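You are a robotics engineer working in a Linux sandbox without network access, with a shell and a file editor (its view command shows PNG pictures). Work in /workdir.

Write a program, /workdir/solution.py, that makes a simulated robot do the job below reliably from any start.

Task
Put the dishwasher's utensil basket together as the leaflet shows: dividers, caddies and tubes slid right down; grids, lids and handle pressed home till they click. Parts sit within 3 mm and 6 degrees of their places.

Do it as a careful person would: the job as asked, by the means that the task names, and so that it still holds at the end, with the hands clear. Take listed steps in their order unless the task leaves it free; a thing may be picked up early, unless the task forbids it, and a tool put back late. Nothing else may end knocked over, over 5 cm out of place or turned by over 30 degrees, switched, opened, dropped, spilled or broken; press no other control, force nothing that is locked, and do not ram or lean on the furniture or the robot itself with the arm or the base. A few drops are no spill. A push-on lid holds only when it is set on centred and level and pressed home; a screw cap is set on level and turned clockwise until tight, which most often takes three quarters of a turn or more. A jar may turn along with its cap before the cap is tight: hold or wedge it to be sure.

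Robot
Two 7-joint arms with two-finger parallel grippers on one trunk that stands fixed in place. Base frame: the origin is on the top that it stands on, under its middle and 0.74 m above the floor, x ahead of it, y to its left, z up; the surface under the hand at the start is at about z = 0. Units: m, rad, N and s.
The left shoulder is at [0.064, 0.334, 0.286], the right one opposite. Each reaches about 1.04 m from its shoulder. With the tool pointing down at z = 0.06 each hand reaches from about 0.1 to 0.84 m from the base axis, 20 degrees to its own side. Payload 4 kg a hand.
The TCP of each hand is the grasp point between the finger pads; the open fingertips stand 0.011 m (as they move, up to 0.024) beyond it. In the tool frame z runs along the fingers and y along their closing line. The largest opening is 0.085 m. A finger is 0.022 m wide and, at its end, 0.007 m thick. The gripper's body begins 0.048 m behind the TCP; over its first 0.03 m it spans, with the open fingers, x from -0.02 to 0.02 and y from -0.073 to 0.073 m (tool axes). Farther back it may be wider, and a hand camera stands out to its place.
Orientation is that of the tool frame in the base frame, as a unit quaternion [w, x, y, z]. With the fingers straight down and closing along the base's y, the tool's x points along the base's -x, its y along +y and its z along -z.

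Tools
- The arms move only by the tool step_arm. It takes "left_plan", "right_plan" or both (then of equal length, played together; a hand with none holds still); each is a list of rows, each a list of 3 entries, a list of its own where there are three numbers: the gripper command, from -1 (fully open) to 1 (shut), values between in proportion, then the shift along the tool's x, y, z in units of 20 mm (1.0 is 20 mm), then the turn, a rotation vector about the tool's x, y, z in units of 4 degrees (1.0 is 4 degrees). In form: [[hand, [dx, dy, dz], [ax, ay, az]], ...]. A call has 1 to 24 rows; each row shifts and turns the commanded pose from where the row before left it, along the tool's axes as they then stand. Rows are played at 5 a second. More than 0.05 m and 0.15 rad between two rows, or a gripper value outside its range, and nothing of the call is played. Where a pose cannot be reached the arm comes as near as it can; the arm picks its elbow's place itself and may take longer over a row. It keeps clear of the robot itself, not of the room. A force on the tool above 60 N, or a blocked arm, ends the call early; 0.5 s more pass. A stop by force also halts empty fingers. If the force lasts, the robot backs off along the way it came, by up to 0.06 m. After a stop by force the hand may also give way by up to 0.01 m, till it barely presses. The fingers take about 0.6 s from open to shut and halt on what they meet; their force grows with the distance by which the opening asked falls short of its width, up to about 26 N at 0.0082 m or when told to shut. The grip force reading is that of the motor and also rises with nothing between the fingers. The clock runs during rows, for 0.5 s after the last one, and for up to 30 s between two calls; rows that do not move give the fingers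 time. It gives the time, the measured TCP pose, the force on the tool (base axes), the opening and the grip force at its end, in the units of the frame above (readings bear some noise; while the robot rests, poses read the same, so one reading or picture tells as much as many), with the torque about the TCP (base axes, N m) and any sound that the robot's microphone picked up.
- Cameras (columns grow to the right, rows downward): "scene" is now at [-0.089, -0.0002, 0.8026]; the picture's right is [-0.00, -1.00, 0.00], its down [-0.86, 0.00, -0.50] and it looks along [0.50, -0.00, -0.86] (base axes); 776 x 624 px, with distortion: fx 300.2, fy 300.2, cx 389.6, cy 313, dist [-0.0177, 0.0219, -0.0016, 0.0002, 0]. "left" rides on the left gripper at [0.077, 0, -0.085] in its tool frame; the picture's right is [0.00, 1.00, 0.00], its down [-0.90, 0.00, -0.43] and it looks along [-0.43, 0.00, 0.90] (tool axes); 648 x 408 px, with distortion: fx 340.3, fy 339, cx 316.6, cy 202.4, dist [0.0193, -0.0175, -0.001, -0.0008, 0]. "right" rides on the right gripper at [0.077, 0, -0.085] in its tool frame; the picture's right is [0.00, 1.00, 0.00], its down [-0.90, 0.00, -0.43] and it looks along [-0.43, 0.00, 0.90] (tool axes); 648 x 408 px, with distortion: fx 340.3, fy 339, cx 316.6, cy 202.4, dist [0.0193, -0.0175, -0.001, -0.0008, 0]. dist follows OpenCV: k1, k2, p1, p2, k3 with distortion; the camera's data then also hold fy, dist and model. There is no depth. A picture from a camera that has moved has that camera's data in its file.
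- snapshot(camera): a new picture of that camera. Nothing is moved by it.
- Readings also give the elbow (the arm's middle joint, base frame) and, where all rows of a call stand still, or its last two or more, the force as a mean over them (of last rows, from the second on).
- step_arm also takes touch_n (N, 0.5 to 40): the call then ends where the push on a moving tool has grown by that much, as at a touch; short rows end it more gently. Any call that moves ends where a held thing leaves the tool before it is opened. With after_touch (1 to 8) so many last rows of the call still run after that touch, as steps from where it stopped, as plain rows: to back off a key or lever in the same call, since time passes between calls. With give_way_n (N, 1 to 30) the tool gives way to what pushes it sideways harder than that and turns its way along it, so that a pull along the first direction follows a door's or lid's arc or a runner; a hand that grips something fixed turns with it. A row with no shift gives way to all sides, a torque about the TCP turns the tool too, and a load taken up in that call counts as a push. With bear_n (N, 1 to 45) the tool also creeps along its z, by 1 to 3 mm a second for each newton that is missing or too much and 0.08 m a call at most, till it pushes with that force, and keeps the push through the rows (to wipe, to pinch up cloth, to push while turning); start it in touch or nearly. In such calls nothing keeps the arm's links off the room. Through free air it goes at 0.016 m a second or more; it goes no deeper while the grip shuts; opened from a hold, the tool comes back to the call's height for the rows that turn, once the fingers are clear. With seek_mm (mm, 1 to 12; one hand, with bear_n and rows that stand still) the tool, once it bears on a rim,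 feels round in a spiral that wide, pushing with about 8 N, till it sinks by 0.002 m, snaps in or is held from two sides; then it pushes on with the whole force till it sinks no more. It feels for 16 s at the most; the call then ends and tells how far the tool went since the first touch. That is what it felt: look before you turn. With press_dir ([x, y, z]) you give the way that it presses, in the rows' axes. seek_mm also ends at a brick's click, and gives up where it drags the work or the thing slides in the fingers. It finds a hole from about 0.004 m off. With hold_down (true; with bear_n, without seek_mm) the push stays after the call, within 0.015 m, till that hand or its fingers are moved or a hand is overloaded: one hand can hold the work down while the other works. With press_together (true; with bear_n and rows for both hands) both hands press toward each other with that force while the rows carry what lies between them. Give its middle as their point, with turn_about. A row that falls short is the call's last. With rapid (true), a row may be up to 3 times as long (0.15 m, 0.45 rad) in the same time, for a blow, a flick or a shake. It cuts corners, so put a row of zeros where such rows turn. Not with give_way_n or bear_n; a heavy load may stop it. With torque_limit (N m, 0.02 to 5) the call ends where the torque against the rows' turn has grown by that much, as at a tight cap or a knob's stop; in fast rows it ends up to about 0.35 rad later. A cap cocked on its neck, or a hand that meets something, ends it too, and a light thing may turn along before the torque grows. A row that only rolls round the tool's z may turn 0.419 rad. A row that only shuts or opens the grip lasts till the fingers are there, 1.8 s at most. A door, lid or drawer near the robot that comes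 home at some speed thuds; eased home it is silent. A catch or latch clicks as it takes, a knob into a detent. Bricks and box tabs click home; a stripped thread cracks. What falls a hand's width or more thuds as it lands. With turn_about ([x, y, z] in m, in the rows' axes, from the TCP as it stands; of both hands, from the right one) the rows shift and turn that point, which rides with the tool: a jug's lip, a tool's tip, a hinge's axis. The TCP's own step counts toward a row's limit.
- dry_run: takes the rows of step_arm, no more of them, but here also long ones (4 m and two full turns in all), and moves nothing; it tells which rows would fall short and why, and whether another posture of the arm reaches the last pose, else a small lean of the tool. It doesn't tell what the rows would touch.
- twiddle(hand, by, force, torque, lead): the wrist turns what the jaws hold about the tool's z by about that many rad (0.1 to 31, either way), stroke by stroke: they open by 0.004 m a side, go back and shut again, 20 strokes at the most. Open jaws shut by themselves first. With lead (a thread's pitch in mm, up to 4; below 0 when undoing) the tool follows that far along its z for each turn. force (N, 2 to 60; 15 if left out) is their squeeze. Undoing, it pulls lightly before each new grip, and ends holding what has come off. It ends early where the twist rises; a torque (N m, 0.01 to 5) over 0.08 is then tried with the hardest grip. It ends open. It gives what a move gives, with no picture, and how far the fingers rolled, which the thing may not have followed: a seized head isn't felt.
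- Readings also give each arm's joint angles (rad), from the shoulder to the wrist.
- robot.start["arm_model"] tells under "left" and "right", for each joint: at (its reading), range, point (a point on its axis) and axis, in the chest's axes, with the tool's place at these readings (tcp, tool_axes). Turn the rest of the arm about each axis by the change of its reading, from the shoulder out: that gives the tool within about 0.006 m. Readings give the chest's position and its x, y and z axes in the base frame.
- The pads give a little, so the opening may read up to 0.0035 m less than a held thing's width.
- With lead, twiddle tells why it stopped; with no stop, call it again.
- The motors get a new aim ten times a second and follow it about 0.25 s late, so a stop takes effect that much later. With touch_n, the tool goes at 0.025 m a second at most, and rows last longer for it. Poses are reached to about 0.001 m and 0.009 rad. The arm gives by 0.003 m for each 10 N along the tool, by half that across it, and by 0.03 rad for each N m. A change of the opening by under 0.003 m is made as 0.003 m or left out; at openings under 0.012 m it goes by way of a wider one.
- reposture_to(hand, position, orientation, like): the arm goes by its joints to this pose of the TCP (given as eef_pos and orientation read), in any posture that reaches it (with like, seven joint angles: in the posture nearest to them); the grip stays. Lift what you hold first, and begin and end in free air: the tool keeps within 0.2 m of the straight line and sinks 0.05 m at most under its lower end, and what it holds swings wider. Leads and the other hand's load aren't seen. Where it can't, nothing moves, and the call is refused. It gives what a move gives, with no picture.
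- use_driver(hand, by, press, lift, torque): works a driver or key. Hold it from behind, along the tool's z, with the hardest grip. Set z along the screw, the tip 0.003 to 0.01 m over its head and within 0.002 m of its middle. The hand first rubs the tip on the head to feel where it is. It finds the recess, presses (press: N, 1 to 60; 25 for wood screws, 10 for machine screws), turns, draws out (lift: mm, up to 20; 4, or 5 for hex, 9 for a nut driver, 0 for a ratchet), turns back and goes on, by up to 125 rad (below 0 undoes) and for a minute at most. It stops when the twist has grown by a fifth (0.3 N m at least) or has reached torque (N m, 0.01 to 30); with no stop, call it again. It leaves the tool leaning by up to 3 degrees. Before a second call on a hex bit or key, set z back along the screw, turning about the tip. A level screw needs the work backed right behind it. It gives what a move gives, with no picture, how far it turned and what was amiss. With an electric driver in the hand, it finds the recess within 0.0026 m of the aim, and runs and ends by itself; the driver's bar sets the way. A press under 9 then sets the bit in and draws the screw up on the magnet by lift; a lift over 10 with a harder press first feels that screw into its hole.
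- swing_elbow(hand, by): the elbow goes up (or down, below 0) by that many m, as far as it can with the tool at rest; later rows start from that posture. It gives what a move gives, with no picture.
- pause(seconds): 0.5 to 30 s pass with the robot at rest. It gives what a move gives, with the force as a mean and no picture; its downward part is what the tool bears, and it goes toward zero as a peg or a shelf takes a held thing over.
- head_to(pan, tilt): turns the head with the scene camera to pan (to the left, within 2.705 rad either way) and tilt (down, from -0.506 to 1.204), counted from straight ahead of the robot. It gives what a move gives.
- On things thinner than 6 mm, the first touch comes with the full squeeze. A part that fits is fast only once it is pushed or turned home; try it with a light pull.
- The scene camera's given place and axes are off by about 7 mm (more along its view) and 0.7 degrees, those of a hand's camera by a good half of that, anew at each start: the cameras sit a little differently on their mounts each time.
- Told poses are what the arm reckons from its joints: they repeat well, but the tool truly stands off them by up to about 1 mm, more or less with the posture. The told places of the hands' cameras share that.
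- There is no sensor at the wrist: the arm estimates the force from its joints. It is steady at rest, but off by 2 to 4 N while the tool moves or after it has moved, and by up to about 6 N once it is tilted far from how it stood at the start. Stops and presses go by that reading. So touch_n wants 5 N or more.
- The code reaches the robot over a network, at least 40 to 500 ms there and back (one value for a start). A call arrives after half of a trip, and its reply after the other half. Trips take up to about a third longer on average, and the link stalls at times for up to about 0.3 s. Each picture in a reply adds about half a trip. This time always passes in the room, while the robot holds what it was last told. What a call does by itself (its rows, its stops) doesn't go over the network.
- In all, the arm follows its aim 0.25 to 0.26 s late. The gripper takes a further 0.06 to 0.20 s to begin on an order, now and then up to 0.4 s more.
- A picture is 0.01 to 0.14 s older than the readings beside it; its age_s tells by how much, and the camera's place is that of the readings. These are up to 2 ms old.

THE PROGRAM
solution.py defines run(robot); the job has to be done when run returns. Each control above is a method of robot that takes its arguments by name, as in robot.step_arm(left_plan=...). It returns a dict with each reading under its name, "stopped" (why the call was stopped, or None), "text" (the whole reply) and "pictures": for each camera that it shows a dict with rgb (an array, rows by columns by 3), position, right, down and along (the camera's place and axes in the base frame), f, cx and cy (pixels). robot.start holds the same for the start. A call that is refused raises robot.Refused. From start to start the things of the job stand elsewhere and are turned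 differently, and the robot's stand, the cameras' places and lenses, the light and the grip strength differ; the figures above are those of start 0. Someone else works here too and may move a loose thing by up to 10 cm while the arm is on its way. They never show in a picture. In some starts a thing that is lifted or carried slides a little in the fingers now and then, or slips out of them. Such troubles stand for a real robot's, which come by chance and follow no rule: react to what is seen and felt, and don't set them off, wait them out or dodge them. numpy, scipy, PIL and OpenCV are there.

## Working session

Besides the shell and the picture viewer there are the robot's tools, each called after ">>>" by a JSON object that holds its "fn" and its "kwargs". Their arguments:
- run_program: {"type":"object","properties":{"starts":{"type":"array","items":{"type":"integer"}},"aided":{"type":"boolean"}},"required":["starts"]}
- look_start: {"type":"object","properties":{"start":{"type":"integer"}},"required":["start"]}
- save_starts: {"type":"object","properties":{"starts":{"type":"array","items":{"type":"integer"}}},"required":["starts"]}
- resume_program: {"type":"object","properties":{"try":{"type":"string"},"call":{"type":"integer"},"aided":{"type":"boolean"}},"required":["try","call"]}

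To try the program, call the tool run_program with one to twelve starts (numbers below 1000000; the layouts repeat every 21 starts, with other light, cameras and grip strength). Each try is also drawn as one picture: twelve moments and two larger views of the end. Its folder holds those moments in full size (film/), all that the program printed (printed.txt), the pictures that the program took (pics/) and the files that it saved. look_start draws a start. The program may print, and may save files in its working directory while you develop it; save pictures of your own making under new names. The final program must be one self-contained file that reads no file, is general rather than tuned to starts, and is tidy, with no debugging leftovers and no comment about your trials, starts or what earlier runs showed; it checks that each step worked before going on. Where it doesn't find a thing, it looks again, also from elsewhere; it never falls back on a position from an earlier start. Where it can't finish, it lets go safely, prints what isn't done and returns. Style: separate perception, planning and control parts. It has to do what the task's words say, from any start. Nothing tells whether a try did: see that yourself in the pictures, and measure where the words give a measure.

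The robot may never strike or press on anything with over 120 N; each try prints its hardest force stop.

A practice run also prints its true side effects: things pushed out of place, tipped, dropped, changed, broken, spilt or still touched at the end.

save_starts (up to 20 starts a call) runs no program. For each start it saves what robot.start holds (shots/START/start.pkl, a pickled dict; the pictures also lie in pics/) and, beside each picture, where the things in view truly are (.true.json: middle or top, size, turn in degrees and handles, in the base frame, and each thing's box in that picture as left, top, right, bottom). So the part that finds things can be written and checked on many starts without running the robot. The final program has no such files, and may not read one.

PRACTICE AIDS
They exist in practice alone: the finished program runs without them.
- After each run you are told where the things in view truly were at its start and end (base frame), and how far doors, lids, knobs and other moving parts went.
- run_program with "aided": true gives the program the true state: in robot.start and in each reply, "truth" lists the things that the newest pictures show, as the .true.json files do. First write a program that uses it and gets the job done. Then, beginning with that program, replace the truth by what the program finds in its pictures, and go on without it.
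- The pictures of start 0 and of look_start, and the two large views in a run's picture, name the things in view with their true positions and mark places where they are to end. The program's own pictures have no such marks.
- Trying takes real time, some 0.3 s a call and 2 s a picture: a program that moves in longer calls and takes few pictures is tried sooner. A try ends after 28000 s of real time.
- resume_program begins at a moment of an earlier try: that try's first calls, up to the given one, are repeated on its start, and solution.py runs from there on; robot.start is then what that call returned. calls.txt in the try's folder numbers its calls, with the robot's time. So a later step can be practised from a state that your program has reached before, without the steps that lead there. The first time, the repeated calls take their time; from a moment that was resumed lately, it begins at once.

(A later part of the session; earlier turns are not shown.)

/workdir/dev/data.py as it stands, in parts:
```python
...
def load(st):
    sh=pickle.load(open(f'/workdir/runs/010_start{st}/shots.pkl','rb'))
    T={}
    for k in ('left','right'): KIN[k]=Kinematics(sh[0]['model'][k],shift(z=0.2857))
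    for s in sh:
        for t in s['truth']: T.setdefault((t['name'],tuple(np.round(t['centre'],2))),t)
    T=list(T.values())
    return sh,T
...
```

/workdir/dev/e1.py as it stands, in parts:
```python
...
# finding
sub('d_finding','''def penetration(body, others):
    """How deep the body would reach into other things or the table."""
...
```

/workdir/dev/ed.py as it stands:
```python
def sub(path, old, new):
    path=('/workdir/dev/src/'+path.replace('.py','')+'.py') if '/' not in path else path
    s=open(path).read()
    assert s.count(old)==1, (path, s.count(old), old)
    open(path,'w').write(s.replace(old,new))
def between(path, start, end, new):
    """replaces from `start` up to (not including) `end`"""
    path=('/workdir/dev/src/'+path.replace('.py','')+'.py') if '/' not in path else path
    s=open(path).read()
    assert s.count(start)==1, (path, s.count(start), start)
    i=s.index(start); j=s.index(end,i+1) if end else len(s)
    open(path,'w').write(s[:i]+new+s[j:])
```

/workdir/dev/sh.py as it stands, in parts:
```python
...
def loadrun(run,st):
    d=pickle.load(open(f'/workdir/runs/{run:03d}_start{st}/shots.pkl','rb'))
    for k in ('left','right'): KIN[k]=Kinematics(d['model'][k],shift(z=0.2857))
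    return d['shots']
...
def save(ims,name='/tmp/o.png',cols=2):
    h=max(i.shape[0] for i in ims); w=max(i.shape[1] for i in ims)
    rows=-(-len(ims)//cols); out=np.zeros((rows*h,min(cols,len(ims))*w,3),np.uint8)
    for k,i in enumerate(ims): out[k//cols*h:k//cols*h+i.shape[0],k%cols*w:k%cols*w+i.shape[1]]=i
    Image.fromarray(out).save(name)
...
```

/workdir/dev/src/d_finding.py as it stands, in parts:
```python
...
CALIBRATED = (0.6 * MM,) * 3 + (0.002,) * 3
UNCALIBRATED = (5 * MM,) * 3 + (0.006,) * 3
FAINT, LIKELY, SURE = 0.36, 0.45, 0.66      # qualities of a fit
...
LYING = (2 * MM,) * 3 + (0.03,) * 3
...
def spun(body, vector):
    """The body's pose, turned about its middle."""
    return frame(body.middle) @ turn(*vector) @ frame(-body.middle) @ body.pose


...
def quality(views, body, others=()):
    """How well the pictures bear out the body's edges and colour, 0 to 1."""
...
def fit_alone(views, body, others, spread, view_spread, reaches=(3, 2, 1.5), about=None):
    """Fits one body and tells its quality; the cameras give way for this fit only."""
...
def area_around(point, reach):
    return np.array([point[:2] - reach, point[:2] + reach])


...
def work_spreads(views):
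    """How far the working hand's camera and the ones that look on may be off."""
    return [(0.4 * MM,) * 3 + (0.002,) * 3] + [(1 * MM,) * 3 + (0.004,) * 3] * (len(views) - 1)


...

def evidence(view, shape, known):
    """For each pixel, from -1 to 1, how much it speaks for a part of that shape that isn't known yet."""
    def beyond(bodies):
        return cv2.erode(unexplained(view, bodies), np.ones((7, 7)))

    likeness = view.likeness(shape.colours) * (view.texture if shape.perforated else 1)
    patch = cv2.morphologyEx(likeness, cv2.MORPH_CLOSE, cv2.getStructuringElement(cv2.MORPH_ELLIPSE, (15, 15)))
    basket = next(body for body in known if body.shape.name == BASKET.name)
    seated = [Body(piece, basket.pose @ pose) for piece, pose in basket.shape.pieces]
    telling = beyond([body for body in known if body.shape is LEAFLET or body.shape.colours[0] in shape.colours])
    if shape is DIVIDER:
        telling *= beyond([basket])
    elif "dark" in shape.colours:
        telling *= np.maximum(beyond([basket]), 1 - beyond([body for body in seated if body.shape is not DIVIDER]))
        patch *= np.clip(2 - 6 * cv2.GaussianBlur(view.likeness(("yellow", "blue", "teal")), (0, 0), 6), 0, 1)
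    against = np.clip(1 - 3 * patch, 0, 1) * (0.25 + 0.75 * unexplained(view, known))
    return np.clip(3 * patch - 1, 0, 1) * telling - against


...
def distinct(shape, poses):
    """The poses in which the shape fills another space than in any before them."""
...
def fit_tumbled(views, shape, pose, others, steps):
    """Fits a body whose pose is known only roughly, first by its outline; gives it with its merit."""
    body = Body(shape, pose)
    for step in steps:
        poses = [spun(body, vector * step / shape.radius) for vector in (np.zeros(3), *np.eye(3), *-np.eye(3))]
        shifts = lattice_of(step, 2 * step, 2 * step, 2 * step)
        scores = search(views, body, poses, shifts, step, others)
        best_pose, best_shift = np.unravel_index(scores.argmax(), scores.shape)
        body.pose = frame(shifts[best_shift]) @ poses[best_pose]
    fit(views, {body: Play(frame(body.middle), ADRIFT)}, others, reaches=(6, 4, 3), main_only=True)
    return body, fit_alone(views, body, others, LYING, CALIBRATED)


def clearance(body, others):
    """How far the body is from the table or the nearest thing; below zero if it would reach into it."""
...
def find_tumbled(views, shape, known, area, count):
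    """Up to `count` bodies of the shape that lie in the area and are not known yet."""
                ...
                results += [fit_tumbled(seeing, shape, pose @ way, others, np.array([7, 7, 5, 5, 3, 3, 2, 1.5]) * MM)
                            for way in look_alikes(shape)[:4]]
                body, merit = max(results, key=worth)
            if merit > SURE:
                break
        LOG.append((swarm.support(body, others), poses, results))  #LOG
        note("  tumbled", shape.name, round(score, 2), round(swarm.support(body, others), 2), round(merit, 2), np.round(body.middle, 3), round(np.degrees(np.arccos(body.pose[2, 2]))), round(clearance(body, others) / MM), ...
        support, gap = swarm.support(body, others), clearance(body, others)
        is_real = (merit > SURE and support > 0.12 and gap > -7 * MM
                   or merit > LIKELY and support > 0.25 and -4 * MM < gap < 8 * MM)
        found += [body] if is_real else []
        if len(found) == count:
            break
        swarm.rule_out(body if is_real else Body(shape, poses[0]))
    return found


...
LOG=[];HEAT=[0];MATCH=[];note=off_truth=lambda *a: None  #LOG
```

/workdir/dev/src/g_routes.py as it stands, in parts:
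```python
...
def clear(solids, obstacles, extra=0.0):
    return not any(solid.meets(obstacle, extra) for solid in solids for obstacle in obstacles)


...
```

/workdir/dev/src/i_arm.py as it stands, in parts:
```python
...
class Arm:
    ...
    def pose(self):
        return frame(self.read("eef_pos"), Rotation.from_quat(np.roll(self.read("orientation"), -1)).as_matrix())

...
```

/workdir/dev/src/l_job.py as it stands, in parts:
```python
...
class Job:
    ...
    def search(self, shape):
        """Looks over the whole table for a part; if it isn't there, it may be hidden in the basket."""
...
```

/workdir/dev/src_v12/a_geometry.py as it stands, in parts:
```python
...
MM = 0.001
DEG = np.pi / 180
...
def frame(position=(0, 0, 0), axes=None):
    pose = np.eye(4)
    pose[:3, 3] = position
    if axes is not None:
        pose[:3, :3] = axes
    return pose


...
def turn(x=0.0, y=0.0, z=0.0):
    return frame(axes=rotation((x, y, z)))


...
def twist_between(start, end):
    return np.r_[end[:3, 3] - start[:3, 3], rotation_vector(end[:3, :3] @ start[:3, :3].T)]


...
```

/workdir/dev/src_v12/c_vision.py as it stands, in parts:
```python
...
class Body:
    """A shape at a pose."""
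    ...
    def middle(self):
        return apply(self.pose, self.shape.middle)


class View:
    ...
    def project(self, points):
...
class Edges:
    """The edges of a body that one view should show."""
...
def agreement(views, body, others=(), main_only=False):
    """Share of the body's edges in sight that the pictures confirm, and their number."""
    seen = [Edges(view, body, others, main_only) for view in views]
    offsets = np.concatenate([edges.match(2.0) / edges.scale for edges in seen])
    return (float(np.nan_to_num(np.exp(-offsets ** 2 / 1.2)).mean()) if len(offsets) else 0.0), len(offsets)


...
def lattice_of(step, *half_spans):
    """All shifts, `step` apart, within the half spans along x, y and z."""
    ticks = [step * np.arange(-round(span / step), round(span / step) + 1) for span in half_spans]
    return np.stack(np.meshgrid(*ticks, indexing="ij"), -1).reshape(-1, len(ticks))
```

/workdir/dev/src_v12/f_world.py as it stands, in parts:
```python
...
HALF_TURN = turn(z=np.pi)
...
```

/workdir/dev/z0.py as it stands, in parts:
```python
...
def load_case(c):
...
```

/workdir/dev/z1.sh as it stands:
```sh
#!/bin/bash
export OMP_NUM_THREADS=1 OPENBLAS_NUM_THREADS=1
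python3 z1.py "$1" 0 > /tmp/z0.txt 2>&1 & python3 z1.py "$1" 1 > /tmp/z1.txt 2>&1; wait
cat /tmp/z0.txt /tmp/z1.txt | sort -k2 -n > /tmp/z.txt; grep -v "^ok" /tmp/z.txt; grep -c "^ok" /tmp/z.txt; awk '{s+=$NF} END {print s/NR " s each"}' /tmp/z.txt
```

```bash
cd /workdir/dev; cat sh.py | head -70; sed -n '/^def cover_shape/,$p' src/b_shapes.py; sed -n '/^class Shape/,/^def /p' src/b_shapes.py
```

```text
"""helpers for the run shots"""
from dv import *
from h_ways import *
import glob
BYNAME={s.name:s for s in (BASKET,DIVIDER,HANDLE,CADDY,TUBE,SPOON_GRID,FORK_GRID,LID,TRAY,LEAFLET)}
KIN={}
def loadrun(run,st):
    d=pickle.load(open(f'/workdir/runs/{run:03d}_start{st}/shots.pkl','rb'))
    for k in ('left','right'): KIN[k]=Kinematics(d['model'][k],shift(z=0.2857))
    return d['shots']
def view_of(s,mount=None):
    s=dict(s); s['rgb']=cv2.imdecode(s['rgb'],1)
    v=View(s,s['mount'] if mount is None else mount); v.tool=s['tool']; v.blinds.append((s['tool'],finger_boxes(s['opening'])))
    for k,q in s['joints'].items():
        v.blinds+=KIN[k].links(np.array(q))+[(frame(KIN[k].shoulder*(1,1,0)),block(46,46,(0,335))[None])]
        if k!=s['cam']: v.blinds.append((KIN[k].forward(np.array(q))[0],hand_boxes(s['openings'][k])))
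    return v
def world_of(s): return [Body(BYNAME[n],p.copy()) for n,p in s['world']]
def save(ims,name='/tmp/o.png',cols=2):
    h=max(i.shape[0] for i in ims); w=max(i.shape[1] for i in ims)
    rows=-(-len(ims)//cols); out=np.zeros((rows*h,min(cols,len(ims))*w,3),np.uint8)
    for k,i in enumerate(ims): out[k//cols*h:k//cols*h+i.shape[0],k%cols*w:k%cols*w+i.shape[1]]=i
    Image.fromarray(out).save(name)
if __name__=='__main__':
    sh=loadrun(int(sys.argv[1]),int(sys.argv[2])); ims=[]
    for k in eval(sys.argv[3]):
        im=np.ascontiguousarray(cv2.imdecode(sh[k]['rgb'],1)[::-1,::-1]); cv2.putText(im,f"p{k} {sh[k]['cam']} {sh[k]['t']:.0f}s",(5,20),0,0.6,(255,0,0),2); ims.append(im)
    save(ims,cols=int(sys.argv[4]) if len(sys.argv)>4 else 2)
def cover_shape(name, colour, half_x, half_y, pattern):
    """A grid or lid: a plate with a fin on top and two skirts below."""
    skirts = [block(half_x - 3.7, ((half_y - 6.5) * side, (half_y - 3.5) * side), (0, 8)) for side in (-1, 1)]
    plate = block(half_x, half_y, (8, 11)), pattern
    return Shape(name, colour, [*skirts, block(16.5, 3, (11, 25.8))], [plate], spacing=3 * MM)


def tray_shape():
    rims = [block((117 * side, 120 * side), 150, (3, 12)) for side in (-1, 1)]
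    rims += [block(110, (157 * side, 160 * side), (3, 12)) for side in (-1, 1)]
    return Shape("tray", "brown", [block(117, 157, (0, 4)), *rims], spacing=10 * MM)


TRAY = tray_shape()
LEAFLET = Shape("leaflet", "grey", [block((0, 1), 210, (0, 297))], spacing=10 * MM)
LEAFLET_LEAN = turn(y=30 * DEG)
BASKET = basket_shape()
DIVIDER = divider_shape()
HANDLE = handle_shape()
CADDY = caddy_shape()
TUBE = tube_shape()
SPOON_GRID = cover_shape("spoon grid", "yellow", 23.5, 45, dict(x=holes(2, 17.9, 14.8), y=holes(4, 20, 17.3)))
FORK_GRID = cover_shape("fork grid", "blue", 23.5, 45, dict(x=holes(4, 9, 5.65), y=holes(1, 0, 75.8)))
LID = cover_shape("caddy lid", "dark", 25, 28, dict(x=holes(6, 6.5, 3.15), y=holes(6, 7.5, 4.45)))


def fingertip(opening):
    """How far the fingertips stand beyond the TCP."""
    return np.sqrt(57.5 ** 2 - (opening / 2 / MM - 5.7) ** 2) * MM - 33 * MM


def finger_boxes(opening):
    """Pads, finger backs, knuckles and links in the tool frame."""
    gap, tip = opening / 2 / MM, fingertip(opening) / MM
    boxes = []
    for side in (-1, 1):
        span = lambda inner, outer: (side * inner, side * outer)
        boxes += [block(11.3, span(gap, gap + 7.5), (tip - 38, tip)),
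                  block(8, span(gap, gap + 13.5), (tip - 44, tip - 4)),
                  block(14, span(gap + 3, gap + 19), (tip - 54, tip - 39)),
                  block(14, span(gap + 3, gap + 27), (tip - 56, tip - 46)),
                  block(20, span(max(gap - 8, 3), min(gap + 38, 73)), (tip - 72, tip - 52))]
    return np.array(boxes)


def hand_boxes(opening):
    """The fingers, the gripper's body, its camera and the wrist in the tool frame."""
    gap = opening / 2 / MM
    body = [block(19, 62 + 0.2 * gap, (-94, -66)), block(19, 54 + 0.45 * gap, (-66, -46)), block(37, 39, (-245, -97)),
            block((-54, -28), 17, (-119, -80)), block((35, 97), 15, (-126, -80)),
            block((35, 80), 48, (-167, -136)), block(48, 48, (-355, -240))]
    return np.concatenate([finger_boxes(opening), body])
class Shape:
    """A rigid thing: `hull` has its plates without their holes, `bars` with them."""

    def __init__(self, name, colour, plain, plates=(), spacing=4 * MM):
        self.name, self.colours, self.perforated = name, (colour,), bool(plates)
        self.pieces = []        # shapes that have been joined to it, with their poses
        self.hull = np.array([*plain, *(plate for plate, _ in plates)])
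        self.bars = np.array([*plain, *(bar for plate, pattern in plates
                                        for bar in perforated(plate, **pattern))])
        self.points, self.directions, self.normals = box_edges(self.bars, spacing)
        outward = 0.3 * MM * self.normals
        self.outer = np.column_stack([box_distance(self.points + outward[:, k] - outward[:, 1 - k], self.hull) > 0
                                      for k in (0, 1)])
        self.smooth = np.zeros(len(self.points), bool)
        self.face_points, self.face_normals = box_faces(self.bars, 1.5 * spacing)
        self.measure()

    def measure(self):
        self.bounds = np.array([self.hull[:, 0].min(0), self.hull[:, 1].max(0)])
        self.middle = self.bounds.mean(0)
        self.radius = np.linalg.norm(self.bounds[1] - self.middle)
        self.main = self.outer.all(1)       # edges of the hull, as against those of the holes
        self.outline = self.points[self.main]

    def joined(self, other, pose):
        """This shape with another one fixed to it, at a pose that is turned by right angles only."""
        whole, axes = copy(self), pose[:3, :3].T
        whole.colours, whole.pieces = tuple(dict.fromkeys(self.colours + other.colours)), [*self.pieces, (other, pose)]
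        whole.add(hull=np.sort(apply(pose, other.hull), axis=1), bars=np.sort(apply(pose, other.bars), axis=1),
                  points=apply(pose, other.points), directions=other.directions @ axes,
                  normals=other.normals @ axes, outer=other.outer, smooth=other.smooth,
                  face_points=apply(pose, other.face_points), face_normals=other.face_normals @ axes)
        whole.measure()
        return whole

    def add(self, **values):
        for name, added in values.items():
            setattr(self, name, np.concatenate([getattr(self, name), added]))

    def add_rod(self, pose, radius, length, flats=(0, 0), bore=None, facets=48):
        """Adds a rod along the pose's z axis: round, or with flats between round corners, or a pipe."""
        step = 2 * np.pi / facets
        ring = lambda angle: np.array([np.cos(angle), np.sin(angle), 0.0])
        edges, faces = [], []
        for k in range(facets):
            out, along = ring((k + 0.5) * step), ring((k + 0.5) * step + np.pi / 2)
            foot, sides = out * radius + np.sign(out) * (*flats, 0), (ring(k * step), ring((k + 1) * step))
            edges += [(foot + UP * z, UP, sides, True) for z in np.arange(4 * MM, length, 4 * MM)]
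            if bore and k % 2 == 0:
                edges += [(foot + UP * length, along, (out, UP), False), (foot, along, (out, -UP), False),
                          (out * bore + UP * length, along, (-out, UP), False)]
            if k % 4 == 0:
                faces += [(foot + UP * z, out) for z in np.arange(4 * MM, length, 6 * MM)]
        points, directions, normals, smooth = map(np.array, zip(*edges))
        face_points, face_normals = map(np.array, zip(*faces))
        core = [block(*(0.985 * radius * ring(angle)[:2] + flats) / MM, (0, length / MM))
                for angle in np.radians([15, 30, 45, 60, 75])]
        core, axes = np.sort(apply(pose, core), axis=1), pose[:3, :3].T
        self.add(hull=core, bars=core, points=apply(pose, points), directions=directions @ axes,
                 normals=normals @ axes, outer=np.ones((len(edges), 2), bool), smooth=smooth,
                 face_points=apply(pose, face_points), face_normals=face_normals @ axes)
        self.measure()
        return self


def basket_shape():
```

```bash
cd /workdir/dev; python3 sh.py 41 115 "[155,156,157,158]"
```

```text
(no output)
```

View /tmp/o.png

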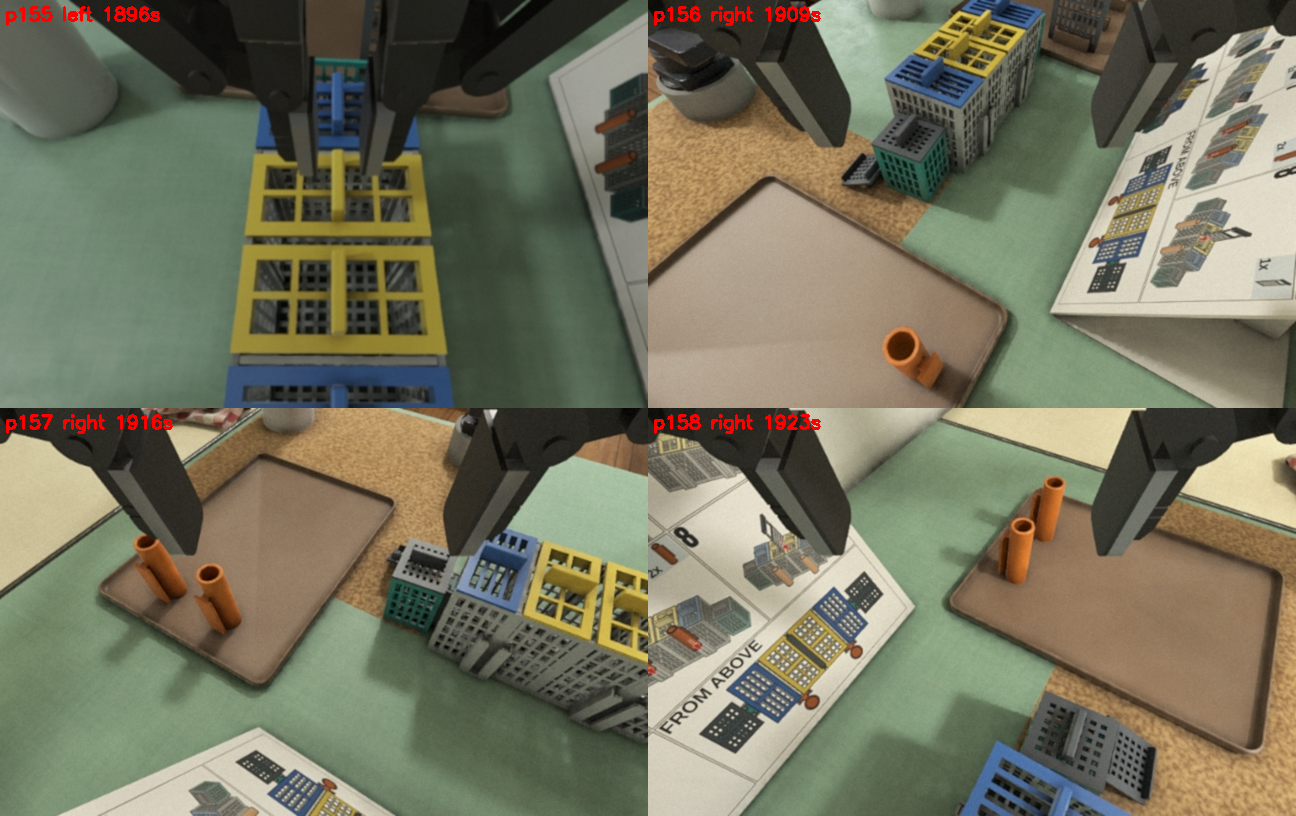

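```bash
cd /workdir/dev; cat > w3.py <<'EOF'
from z0 import *
cases=pickle.load(open('cases.pkl','rb'))
ims=[]
for n in eval(sys.argv[1]):
    c=cases[n]; shape,views,W,spot,truth=load_case(c); LOG.clear()
    found=find_tumbled(views,shape,W,area_around(spot,0.2),len(truth))
    t=min(truth,key=lambda t:t['centre'][2])
    rs=[r for l in LOG for r in l[2] if np.linalg.norm(r[0].middle-t['centre'])<0.02]
    rs.sort(key=lambda r:-r[1])
    print(n,[(round(m,2),round(np.degrees(np.arccos(b.pose[2,2]))),np.round((b.middle-t['centre'])*1e3)) for b,m in rs[:8]])
    b=rs[0][0]
    for v in views:
        c0=v.project(b.middle[None])[0]; S=4; R=40
        M=np.array([[S,0,S*(R-c0[0])],[0,S,S*(R-c0[1])]],float)
        im=cv2.warpAffine(v.rgb,M,(2*R*S,2*R*S),flags=cv2.INTER_CUBIC); raw=im.copy()
        e=Edges(v,b,W)
        for p in e.pixels: cv2.circle(im,tuple(int(x) for x in M@[*p,1]),1,(255,0,0),-1)
        ims+= [raw,im]
        print('  ',agreement([v],b,W), quality([v],b,W))
save(ims,cols=4)
EOF
python3 w3.py "[137]"
```

```text
137 [(np.float32(0.41), 28, array([-0.,  0.,  9.])), (np.float32(0.4), 150, array([ 3.,  1., -0.])), (np.float32(0.39), 29, array([-0., -0.,  9.])), (np.float32(0.39), 27, array([ 0., -0.,  8.])), (np.float32(0.38), 29, array([ 0., -1., 10.])), (np.float32(0.38), 149, array([ 3.,  0., -1.])), (np.float32(0.38), 32, array([-1., -3.,  6.])), (np.float32(0.38), 23, array([-1.,  1., 10.]))]
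   (0.49578981931456634, 262) 0.14828335
   (0.4781669825470039, 209) 0.4461468721085885
   (0.4780358670506866, 205) 0.44544251247904887
   (0.5069035480918922, 245) 0.3966976
```

View /tmp/o.png

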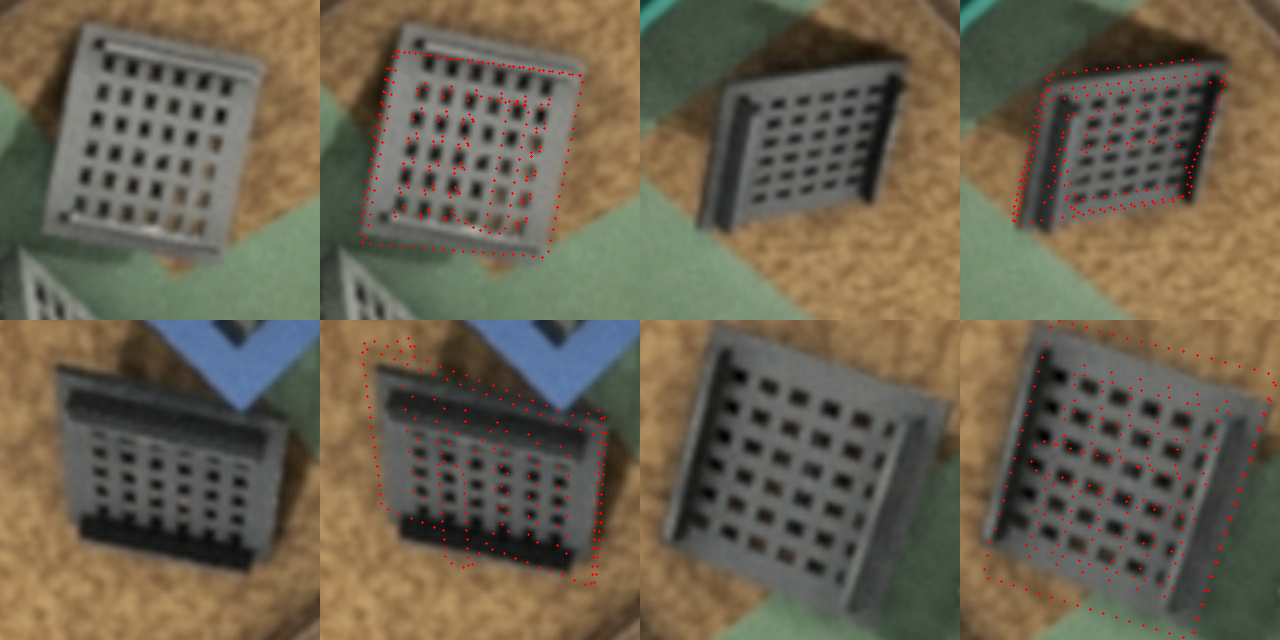

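```bash
cd /workdir/dev; cat > w4.py <<'EOF'
from z0 import *
cases=pickle.load(open('cases.pkl','rb'))
ims=[]
n=int(sys.argv[1])
c=cases[n]; shape,views,W,spot,truth=load_case(c); LOG.clear()
found=find_tumbled(views,shape,W,area_around(spot,0.2),len(truth))
t=min(truth,key=lambda t:t['centre'][2]); print(t)
rs=[r for l in LOG for r in l[2] if np.linalg.norm(r[0].middle-t['centre'])<0.02 and r[0].pose[2,2]<0]
rs.sort(key=lambda r:-r[1])
print(n,[(round(float(m),2),round(np.degrees(np.arccos(b.pose[2,2]))),np.round((b.middle-t['centre'])*1e3)) for b,m in rs[:8]])
b=rs[0][0]
def show(b):
  for v in views:
    c0=v.project(b.middle[None])[0]; S=4; R=40
    M=np.array([[S,0,S*(R-c0[0])],[0,S,S*(R-c0[1])]],float)
    im=cv2.warpAffine(v.rgb,M,(2*R*S,2*R*S),flags=cv2.INTER_CUBIC)
    e=Edges(v,b,W)
    for p in e.pixels: cv2.circle(im,tuple(int(x) for x in M@[*p,1]),1,(255,0,0),-1)
    ims.append(im)
    print('  ',agreement([v],b,W), quality([v],b,W))
show(b)
r=np.random.default_rng(0); out=[]
for k in range(60):
    x=Body(shape,frame(r.normal(0,2e-3,3))@spun(b,r.normal(0,0.06,3)))
    m=fit_alone(views,x,W,LYING,CALIBRATED); out.append((m,x))
out.sort(key=lambda o:-o[0]); print([(round(float(m),2),np.round((x.middle-t['centre'])*1e3)) for m,x in out[:10]])
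show(out[0][1])
save(ims,cols=4)
EOF
python3 w4.py 137
```

```text
{'name': 'caddy lid', 'centre': [0.342, -0.007, 0.013], 'size': [0.05, 0.056, 0.026], 'yaw': 127.0, 'tilt': 149, 'foot_top_z': [-0.013, 0.038]}
137 [(0.4, 150, array([ 3.,  1., -0.])), (0.38, 149, array([ 3.,  0., -1.])), (0.38, 150, array([ 4., -1.,  3.])), (0.37, 151, array([ 4., -1.,  1.])), (0.37, 149, array([ 3.,  0., -1.])), (0.36, 148, array([ 3.,  0., -0.])), (0.36, 156, array([ 6., -1., -3.])), (0.36, 151, array([ 3., -1., -1.]))]
   (0.293972875973575, 284) 0.07964217
   (0.48035738789812477, 251) 0.41779056
   (0.6295345503460776, 231) 0.5911482972761949
   (0.36614605068757644, 289) 0.31611753
[(0.48, array([4., 1., 1.])), (0.46, array([ 4.,  2., -1.])), (0.46, array([ 4.,  2., -1.])), (0.45, array([ 6., -1.,  2.])), (0.45, array([ 4.,  3., -1.])), (0.45, array([ 6., -1.,  2.])), (0.44, array([ 5., -0.,  1.])), (0.44, array([ 5.,  1., -0.])), (0.44, array([ 5.,  1., -2.])), (0.44, array([ 6., -0.,  2.]))]
   (0.6416270662172261, 286) 0.17912023
   (0.49531172370309834, 237) 0.40680036
   (0.6011915702673948, 209) 0.5609332061869889
   (0.5277369689177752, 286) 0.42912403
```

View /tmp/o.png

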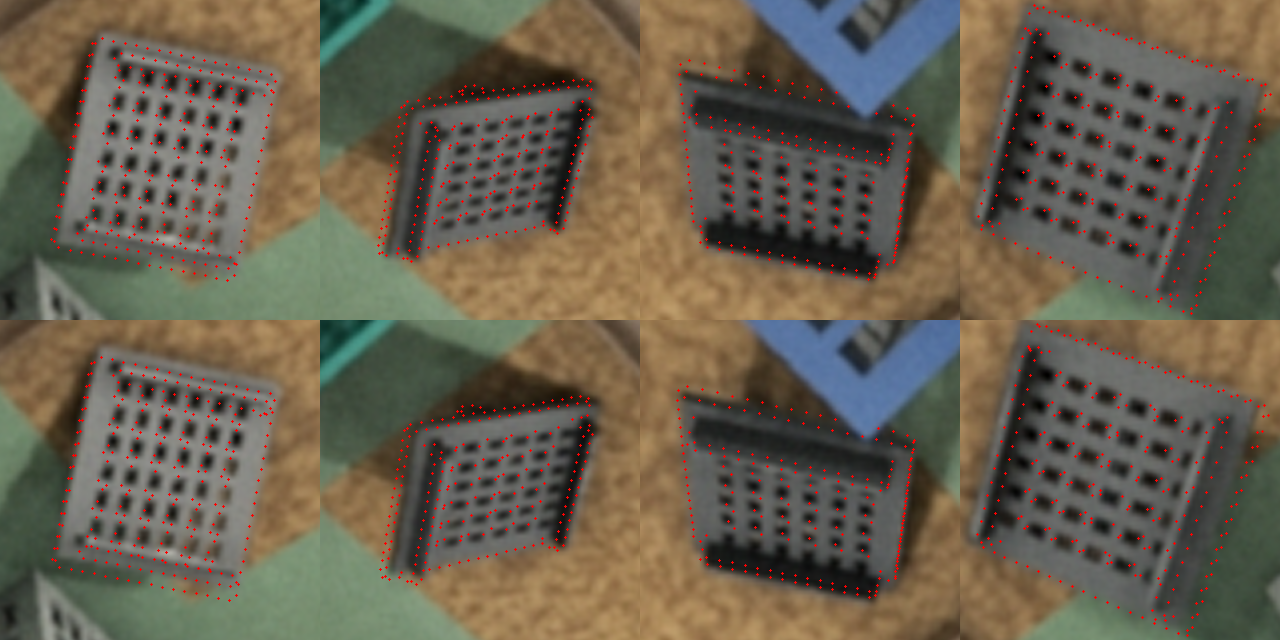

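```bash
cd /workdir/dev; python3 - <<'EOF'
from ed import *
sub('d_finding','''    return body, fit_alone(views, body, others, LYING, CALIBRATED)


def clearance''','''    return body, fit_alone(views, body, others, LYING, LOOKING_ON, (3, 3, 2, 1.5))


def clearance''')
sub('d_finding','''UNCALIBRATED = (5''','''LOOKING_ON = (1 * MM,) * 3 + (0.004,) * 3
UNCALIBRATED = (5''')
sub('d_finding','''[(1 * MM,) * 3 + (0.004,) * 3] * (len(views) - 1)''','''[LOOKING_ON] * (len(views) - 1)''')
sub('d_finding','''        is_real = (merit > SURE and support > 0.12 and gap > -7 * MM
                   or merit > LIKELY and support > 0.25 and -4 * MM < gap < 8 * MM)
''','''        is_new = all(np.linalg.norm(body.middle - piece.middle) > 8 * MM for piece in seated_pieces(known))
        is_real = is_new and (merit > SURE and support > 0.12 and gap > -5 * MM
                              or merit > LIKELY and support > 0.25 and -4 * MM < gap < 8 * MM)
''')
sub('d_finding','''def evidence(view, shape, known):''','''def seated_pieces(bodies):
    return [Body(piece, body.pose @ pose) for body in bodies for piece, pose in body.shape.pieces]


def evidence(view, shape, known):''')
sub('d_finding','''    seated = [Body(piece, basket.pose @ pose) for piece, pose in basket.shape.pieces]
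''','''    seated = seated_pieces([basket])
''')
EOF
./z1.sh 137,154,148,124,21,133,127,2,47,112; python3 w3.py "[137]"
```

```text
WRONG 124 39 111 91 caddy z35t0 | sup0.67 rough5 0.48:3 0.47:2 41s
MISS 127 40 113 117 caddy lid z75t0 | sup0.51 rough8 0.73:2 0.69:3 ; sup0.70 rough284 0.45:334 0.45:299 20s
WRONG 137 40 115 118 caddy lid z13t149 | sup0.61 rough8 0.45:4 0.45:4 18s
MISS 148 40 117 93 caddy z30t90 | sup0.37 rough25 0.48:10 0.45:16 42s
MISS 154 40 118 127 caddy lid z75t0 z13t149 | sup0.81 rough9 0.70:1 0.62:8 ; sup0.30 rough11 0.54:2 0.54:7 15s
5
21.1 s each
137 [(np.float32(0.45), 147, array([ 4.,  1., -1.])), (np.float32(0.45), 147, array([ 4.,  1., -1.])), (np.float32(0.44), 149, array([ 4.,  2., -2.])), (np.float32(0.44), 147, array([ 4.,  1., -1.])), (np.float32(0.44), 147, array([ 4.,  1., -2.])), (np.float32(0.42), 31, array([ 1., -1.,  4.])), (np.float32(0.41), 29, array([-0.,  0.,  8.])), (np.float32(0.39), 32, array([-1., -2.,  4.]))]
   (0.28872824083354687, 286) 0.09007587
   (0.47773840463566825, 238) 0.43050176
   (0.5324485697019067, 214) 0.49757202583496957
   (0.3903629749837781, 285) 0.32957238
```

```bash
cd /workdir/dev; grep -h "mount" ../runs/04[01]_start11[3-8]/log.txt | cut -c1-120; cat > w5.py <<'EOF'
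from z0 import *
cases=pickle.load(open('cases.pkl','rb'))
n=int(sys.argv[1])
c=cases[n]; shape,views,W,spot,truth=load_case(c); LOG.clear()
found=find_tumbled(views,shape,W,area_around(spot,0.2),len(truth))
t=min(truth,key=lambda t:t['centre'][2]); print(t)
rs=[r for l in LOG for r in l[2] if np.linalg.norm(r[0].middle-t['centre'])<0.02 and r[0].pose[2,2]<0]
rs.sort(key=lambda r:-r[1]); b=rs[0][0]
for v in views:
    sh_=lattice_of(0.5*MM,6*MM,6*MM,0)@v.pose[:3,:3].T
    sc=search([v],b,[b.pose],sh_,1*MM,W,False)[0]+search([v],b,[b.pose],sh_,1*MM,W,True)[0]
    x=Body(shape,frame(sh_[sc.argmax()])@b.pose); print('lid shift in camera axes',np.round(sh_[sc.argmax()]@v.pose[:3,:3]*1e3,1),agreement([v],x,W),fit_alone([v],x,W,LYING,CALIBRATED), 'dist',np.linalg.norm(v.pose[:3,3]-b.middle), v.project(b.middle[None]))
    sc=search([v],W[0],[W[0].pose],sh_,1*MM,W,False)[0]+search([v],W[0],[W[0].pose],sh_,1*MM,W,True)[0]
    print('   basket shift',np.round(sh_[sc.argmax()]@v.pose[:3,:3]*1e3,1),agreement([v],W[0],W))
EOF
python3 w5.py 137
```

```text
 128.0 c42 p13 mount right 4 [-1.1 -2.9  0.8 -0.1  0.6  0.1]
 162.3 c56 p17 mount left 4 [-1.8 -2.2  2.1  0.7  0.4  0.2]
 109.8 c42 p13 mount right 4 [ 3.7 -1.6 -6.7  0.2 -0.  -0.2]
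 141.7 c56 p17 mount left 4 [-1.1  0.4  1.8 -0.3  0.1 -0.4]
 124.3 c42 p13 mount right 4 [-3.1  1.7  1.2  0.   0.1 -0.1]
 162.3 c56 p17 mount left 4 [ 2.9  3.9  0.1  0.2  0.  -0.1]
 123.0 c42 p13 mount right 4 [-2.6 -0.1 -3.7  0.3  0.2  0.2]
 155.7 c56 p17 mount left 4 [ 0.2 -6.2  2.9 -0.1 -0.1 -0.1]
 107.4 c42 p13 mount right 4 [ 1.9  5.1  1.1  0.  -0.1 -0.1]
 140.0 c56 p17 mount left 4 [ 0.7 -0.7  1.   0.2  0.4 -0.1]
 111.1 c42 p13 mount right 4 [ 1.2 -2.8 -8.9 -0.2  0.4  0.3]
 143.8 c56 p17 mount left 4 [-0.4 -1.   4.  -0.3 -0.2 -0.2]
 114.0 c42 p13 mount right 4 [-1.2 -3.   0.8 -0.1  0.6  0.1]
 148.0 c56 p17 mount left 4 [-1.9 -2.3  1.9  0.7  0.4  0.2]
 109.1 c42 p13 mount right 4 [ 3.5 -1.8 -6.6  0.2  0.  -0.3]
 140.6 c56 p17 mount left 4 [-1.2  0.1  1.8 -0.3  0.1 -0.5]
 123.8 c42 p13 mount right 4 [-2.8  1.6  1.1  0.   0.1  0. ]
 161.4 c56 p17 mount left 4 [ 2.6  4.1 -0.   0.2  0.1 -0.2]
 120.9 c42 p13 mount right 4 [-2.6 -0.2 -3.8  0.3  0.1  0.3]
 153.3 c56 p17 mount left 4 [ 0.1 -6.5  2.8 -0.1 -0.1 -0.1]
 107.0 c42 p13 mount right 4 [ 1.8  5.1  1.   0.  -0.1 -0.1]
 139.2 c56 p17 mount left 4 [ 0.7 -0.7  0.9  0.3  0.3  0. ]
 111.0 c42 p13 mount right 4 [ 1.2 -2.8 -8.9 -0.2  0.4  0.3]
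 143.6 c56 p17 mount left 4 [-0.4 -0.6  3.9 -0.2 -0.2 -0.1]
{'name': 'caddy lid', 'centre': [0.342, -0.007, 0.013], 'size': [0.05, 0.056, 0.026], 'yaw': 127.0, 'tilt': 149, 'foot_top_z': [-0.013, 0.038]}
lid shift in camera axes [-1. -2. -0.] (0.5530745881421564, 286) 0.18370229 dist 0.3719829703797592 [[382.6 193.8]]
   basket shift [ 0.5  0.  -0. ] (0.7166175867551404, 871)
lid shift in camera axes [1.5 1.  0. ] (0.45588713450220303, 237) 0.40274444 dist 0.3820212045424823 [[284.2 215. ]]
   basket shift [0. 0. 0.] (0.7221145599114596, 641)
lid shift in camera axes [-0.   1.5 -0. ] (0.621990608672398, 209) 0.6267324761043559 dist 0.33589611305108846 [[247.6 120.8]]
   basket shift [ 0.5 -0.  -0. ] (0.709361462090776, 207)
lid shift in camera axes [-1.5 -0.5  0. ] (0.4133186870654083, 286) 0.43280986 dist 0.32413416928867544 [[364.4  93.1]]
   basket shift [ 0.5 -0.  -0. ] (0.701417329934344, 725)
```

```bash
cd /workdir/dev; cat > w6.py <<'EOF'
from z0 import *
cases=pickle.load(open('cases.pkl','rb'))
n=int(sys.argv[1])
c=cases[n]; shape,views,W,spot,truth=load_case(c); LOG.clear()
t=min(truth,key=lambda t:t['centre'][2]); print(t)
best=None
for s in (1,-1):
    pose=frame(t['centre'])@turn(z=t['yaw']*DEG)@turn(x=s*t['tilt']*DEG)@frame(-shape.middle)
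    b=Body(shape,pose); m=fit_alone(views,b,W,LYING,CALIBRATED); print(s,m,twist_between(pose,b.pose)/((MM,)*3+(DEG,)*3), [round(quality([v],b,W),2) for v in views])
    if best is None or m>best[0]: best=m,b
found=find_tumbled(views,shape,W,area_around(spot,0.2),len(truth))
def off(p): return min((twist_between(best[1].pose@frame(shape.middle),p@w@frame(shape.middle))/((MM,)*3+(DEG,)*3) for w in (np.eye(4),HALF_TURN)),key=lambda x:np.linalg.norm(x[3:])).round()
for l in LOG[:2]:
  print('rough',[off(p) for p in list(distinct(shape,l[1]))[:3]])
  for b,m in sorted(l[2],key=lambda r:-r[1])[:12]: print(round(float(m),2),off(b.pose))
EOF
python3 w6.py 137; python3 w6.py 154
```

```text
{'name': 'caddy lid', 'centre': [0.342, -0.007, 0.013], 'size': [0.05, 0.056, 0.026], 'yaw': 127.0, 'tilt': 149, 'foot_top_z': [-0.013, 0.038]}
1 0.42190957 [ 1.2 -0.4 -2.1  0.2  0.2  0.4] [np.float32(0.06), np.float32(0.37), 0.55, np.float32(0.26)]
-1 0.27671325 [-0.7 -0.2  1.3  0.3 -1.6 -0.7] [np.float32(0.11), np.float32(0.27), np.float32(0.29), np.float32(0.37)]
rough [array([ -1.,   0.,  10., 150., -18.,  65.]), array([ 2., -1.,  3.,  4.,  5., -2.]), array([   2.,   -0.,   11.,   85., -123.,   35.])]
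0.45 [ 3.  2.  1.  2. -2. -0.]
0.45 [ 3.  2.  1.  2. -2. -0.]
0.44 [ 3.  2.  0.  0. -0. -0.]
0.44 [ 3.  2.  1.  2. -2. -0.]
0.44 [ 3.  2.  1.  2. -2. -0.]
0.42 [ -0.  -1.   6. 122.  93.  92.]
0.41 [ -2.   1.  10. 147. -29.  69.]
0.39 [ -2.  -2.   6. 122.  92.  93.]
0.39 [ -1.   0.  10. 147. -30.  69.]
0.39 [ -2.  -2.   7. 122.  93.  93.]
0.39 [ -1.  -0.  12. 149. -30.  69.]
0.39 [ -2.  -2.   8. 123.  93.  93.]
{'name': 'caddy lid', 'centre': [0.271, 0.095, 0.013], 'size': [0.05, 0.056, 0.026], 'yaw': 70.0, 'tilt': 149, 'foot_top_z': [-0.013, 0.038]}
1 0.4177631195117152 [-0.2 -0.2 -0.5  0.2  0.7 -0.9] [0.34, 0.46, 0.39, 0.27]
-1 0.7681422446675356 [-0.7 -0.6 -0.9  0.  -0.2  0.1] [0.64, 0.68, 0.84, 0.49]
rough [array([  4.,  -2.,   9., -64., 136.,  61.]), array([ -1.,   1.,   1.,  -1., -16.,  -0.]), array([  0.,   3.,   7.,  50., -22.,  54.])]
0.7 [-0.  1.  2. -2. -5.  0.]
0.62 [  2.  -0.   8.  59. 161.   3.]
0.56 [  2.  -3.   5. -56. 148.  67.]
0.52 [  0.  -0.  -2. -28.  11. -79.]
rough [array([168., -91.,  72., 102.,  93.,  15.]), array([175., -91.,  65., -88., 117.,  53.]), array([ 181.,  -91.,   74., -141.,   36.,   60.])]
0.54 [176. -90.  61.  18. 148.   9.]
0.54 [171. -89.  59.  15. 119.  26.]
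0.49 [176. -90.  64. -88. 125.  55.]
0.47 [176. -89.  62. -97. 109.  36.]
0.47 [173. -90.  64. -96. 102.  39.]
0.46 [173. -89.  65. -97. 103.  40.]
0.46 [176. -90.  53. -12. -27.  26.]
0.44 [176. -90.  65. -88. 127.  57.]
0.42 [178. -83.  65.  -4.   9. -75.]
0.42 [177. -85.  68. -66. 115.  71.]
0.41 [176. -87.  54.  -3. -29.  24.]
0.4 [175. -82.  63. -10.  18. -68.]
```

```bash
cd /workdir/dev; cat > w7.py <<'EOF'
from z0 import *
cases=pickle.load(open('cases.pkl','rb'))
c=cases[137]; sh=loadrun(c[0],c[1])
for k in list(c[2])+[c[2][-1]+i for i in range(1,12)]: print(k,round(sh[k]['t']),[(t['centre'],t['yaw'],t['tilt']) for t in sh[k]['truth'] if t['name']=='caddy lid' and t['tilt']>90])
EOF
python3 w7.py
```

```text
118 1405 [([0.342, -0.007, 0.013], 127.0, 149)]
119 1413 [([0.342, -0.007, 0.013], 127.0, 149)]
120 1420 [([0.342, -0.007, 0.013], 127.0, 149)]
121 1428 [([0.342, -0.007, 0.013], 127.0, 149)]
122 1457 [([0.342, -0.007, 0.013], 127.0, 149)]
123 1462 [([0.342, -0.007, 0.013], 127.0, 149)]
124 1468 [([0.342, -0.007, 0.013], 127.0, 149)]
125 1482 [([0.342, -0.007, 0.013], 127.0, 149)]
126 1495 [([0.342, -0.007, 0.013], 127.0, 149)]
127 1501 [([0.342, -0.007, 0.013], 127.0, 149)]
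128 1506 [([0.342, -0.007, 0.013], 127.0, 149)]
129 1519 [([0.342, -0.007, 0.013], 127.0, 149)]
130 1560 [([0.342, -0.007, 0.013], 127.0, 149)]
131 1565 [([0.342, -0.007, 0.013], 127.0, 149)]
132 1570 [([0.342, -0.007, 0.013], 127.0, 149)]
```

```bash
cd /workdir/dev; cat > w6.py <<'EOF'
from z0 import *
cases=pickle.load(open('cases.pkl','rb'))
n=int(sys.argv[1])
c=cases[n]; shape,views,W,spot,truth=load_case(c); LOG.clear()
t=min(truth,key=lambda t:t['centre'][2]); print(t)
out=[]
for dx,dy,dz in product((-2,0,2),(-2,0,2),(0,)):
  for s in (1,):
    pose=frame(np.array(t['centre'])+(dx*MM,dy*MM,dz*MM))@turn(z=t['yaw']*DEG)@turn(x=s*t['tilt']*DEG)@frame(-shape.middle)
    b=Body(shape,pose); m=fit_alone(views,b,W,LYING,CALIBRATED); print(dx,dy,round(float(m),2),np.round((b.middle-t['centre'])*1e3,1),[round(float(quality([v],b,W)),2) for v in views])
pose=frame(np.array(t['centre']))@turn(z=t['yaw']*DEG)@turn(x=t['tilt']*DEG)@frame(-shape.middle); b=Body(shape,pose)
ims=[]
for v in views:
    c0=v.project(b.middle[None])[0]; S=8; R=40
    M=np.array([[S,0,S*(R-c0[0])],[0,S,S*(R-c0[1])]],float)
    im=cv2.warpAffine(v.rgb,M,(2*R*S,2*R*S),flags=cv2.INTER_CUBIC)
    e=Edges(v,b,W)
    for p in e.pixels: cv2.circle(im,tuple(int(x) for x in M@[*p,1]),2,(255,0,0),-1)
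    ims.append(im)
save(ims,cols=2)
EOF
python3 w6.py 137
```

```text
{'name': 'caddy lid', 'centre': [0.342, -0.007, 0.013], 'size': [0.05, 0.056, 0.026], 'yaw': 127.0, 'tilt': 149, 'foot_top_z': [-0.013, 0.038]}
-2 -2 0.45 [-1.4 -2.7 -0.7] [0.15, 0.4, 0.41, 0.35]
-2 0 0.44 [-2.5  0.2 -2.7] [0.18, 0.35, 0.43, 0.48]
-2 2 0.39 [-2.6  0.7 -0.9] [0.16, 0.31, 0.44, 0.43]
0 -2 0.46 [-0.5 -2.2 -1.7] [0.15, 0.41, 0.56, 0.43]
0 0 0.42 [ 1.1 -0.4 -2.1] [0.06, 0.37, 0.55, 0.26]
0 2 0.42 [ 0.3  2.7 -1.6] [0.12, 0.34, 0.46, 0.44]
2 -2 0.39 [ 2.5 -0.4 -0.8] [0.11, 0.38, 0.54, 0.31]
2 0 0.41 [2.9 0.6 0.1] [0.08, 0.36, 0.54, 0.29]
2 2 0.46 [ 3.6  2.3 -0.5] [0.12, 0.4, 0.42, 0.39]
```

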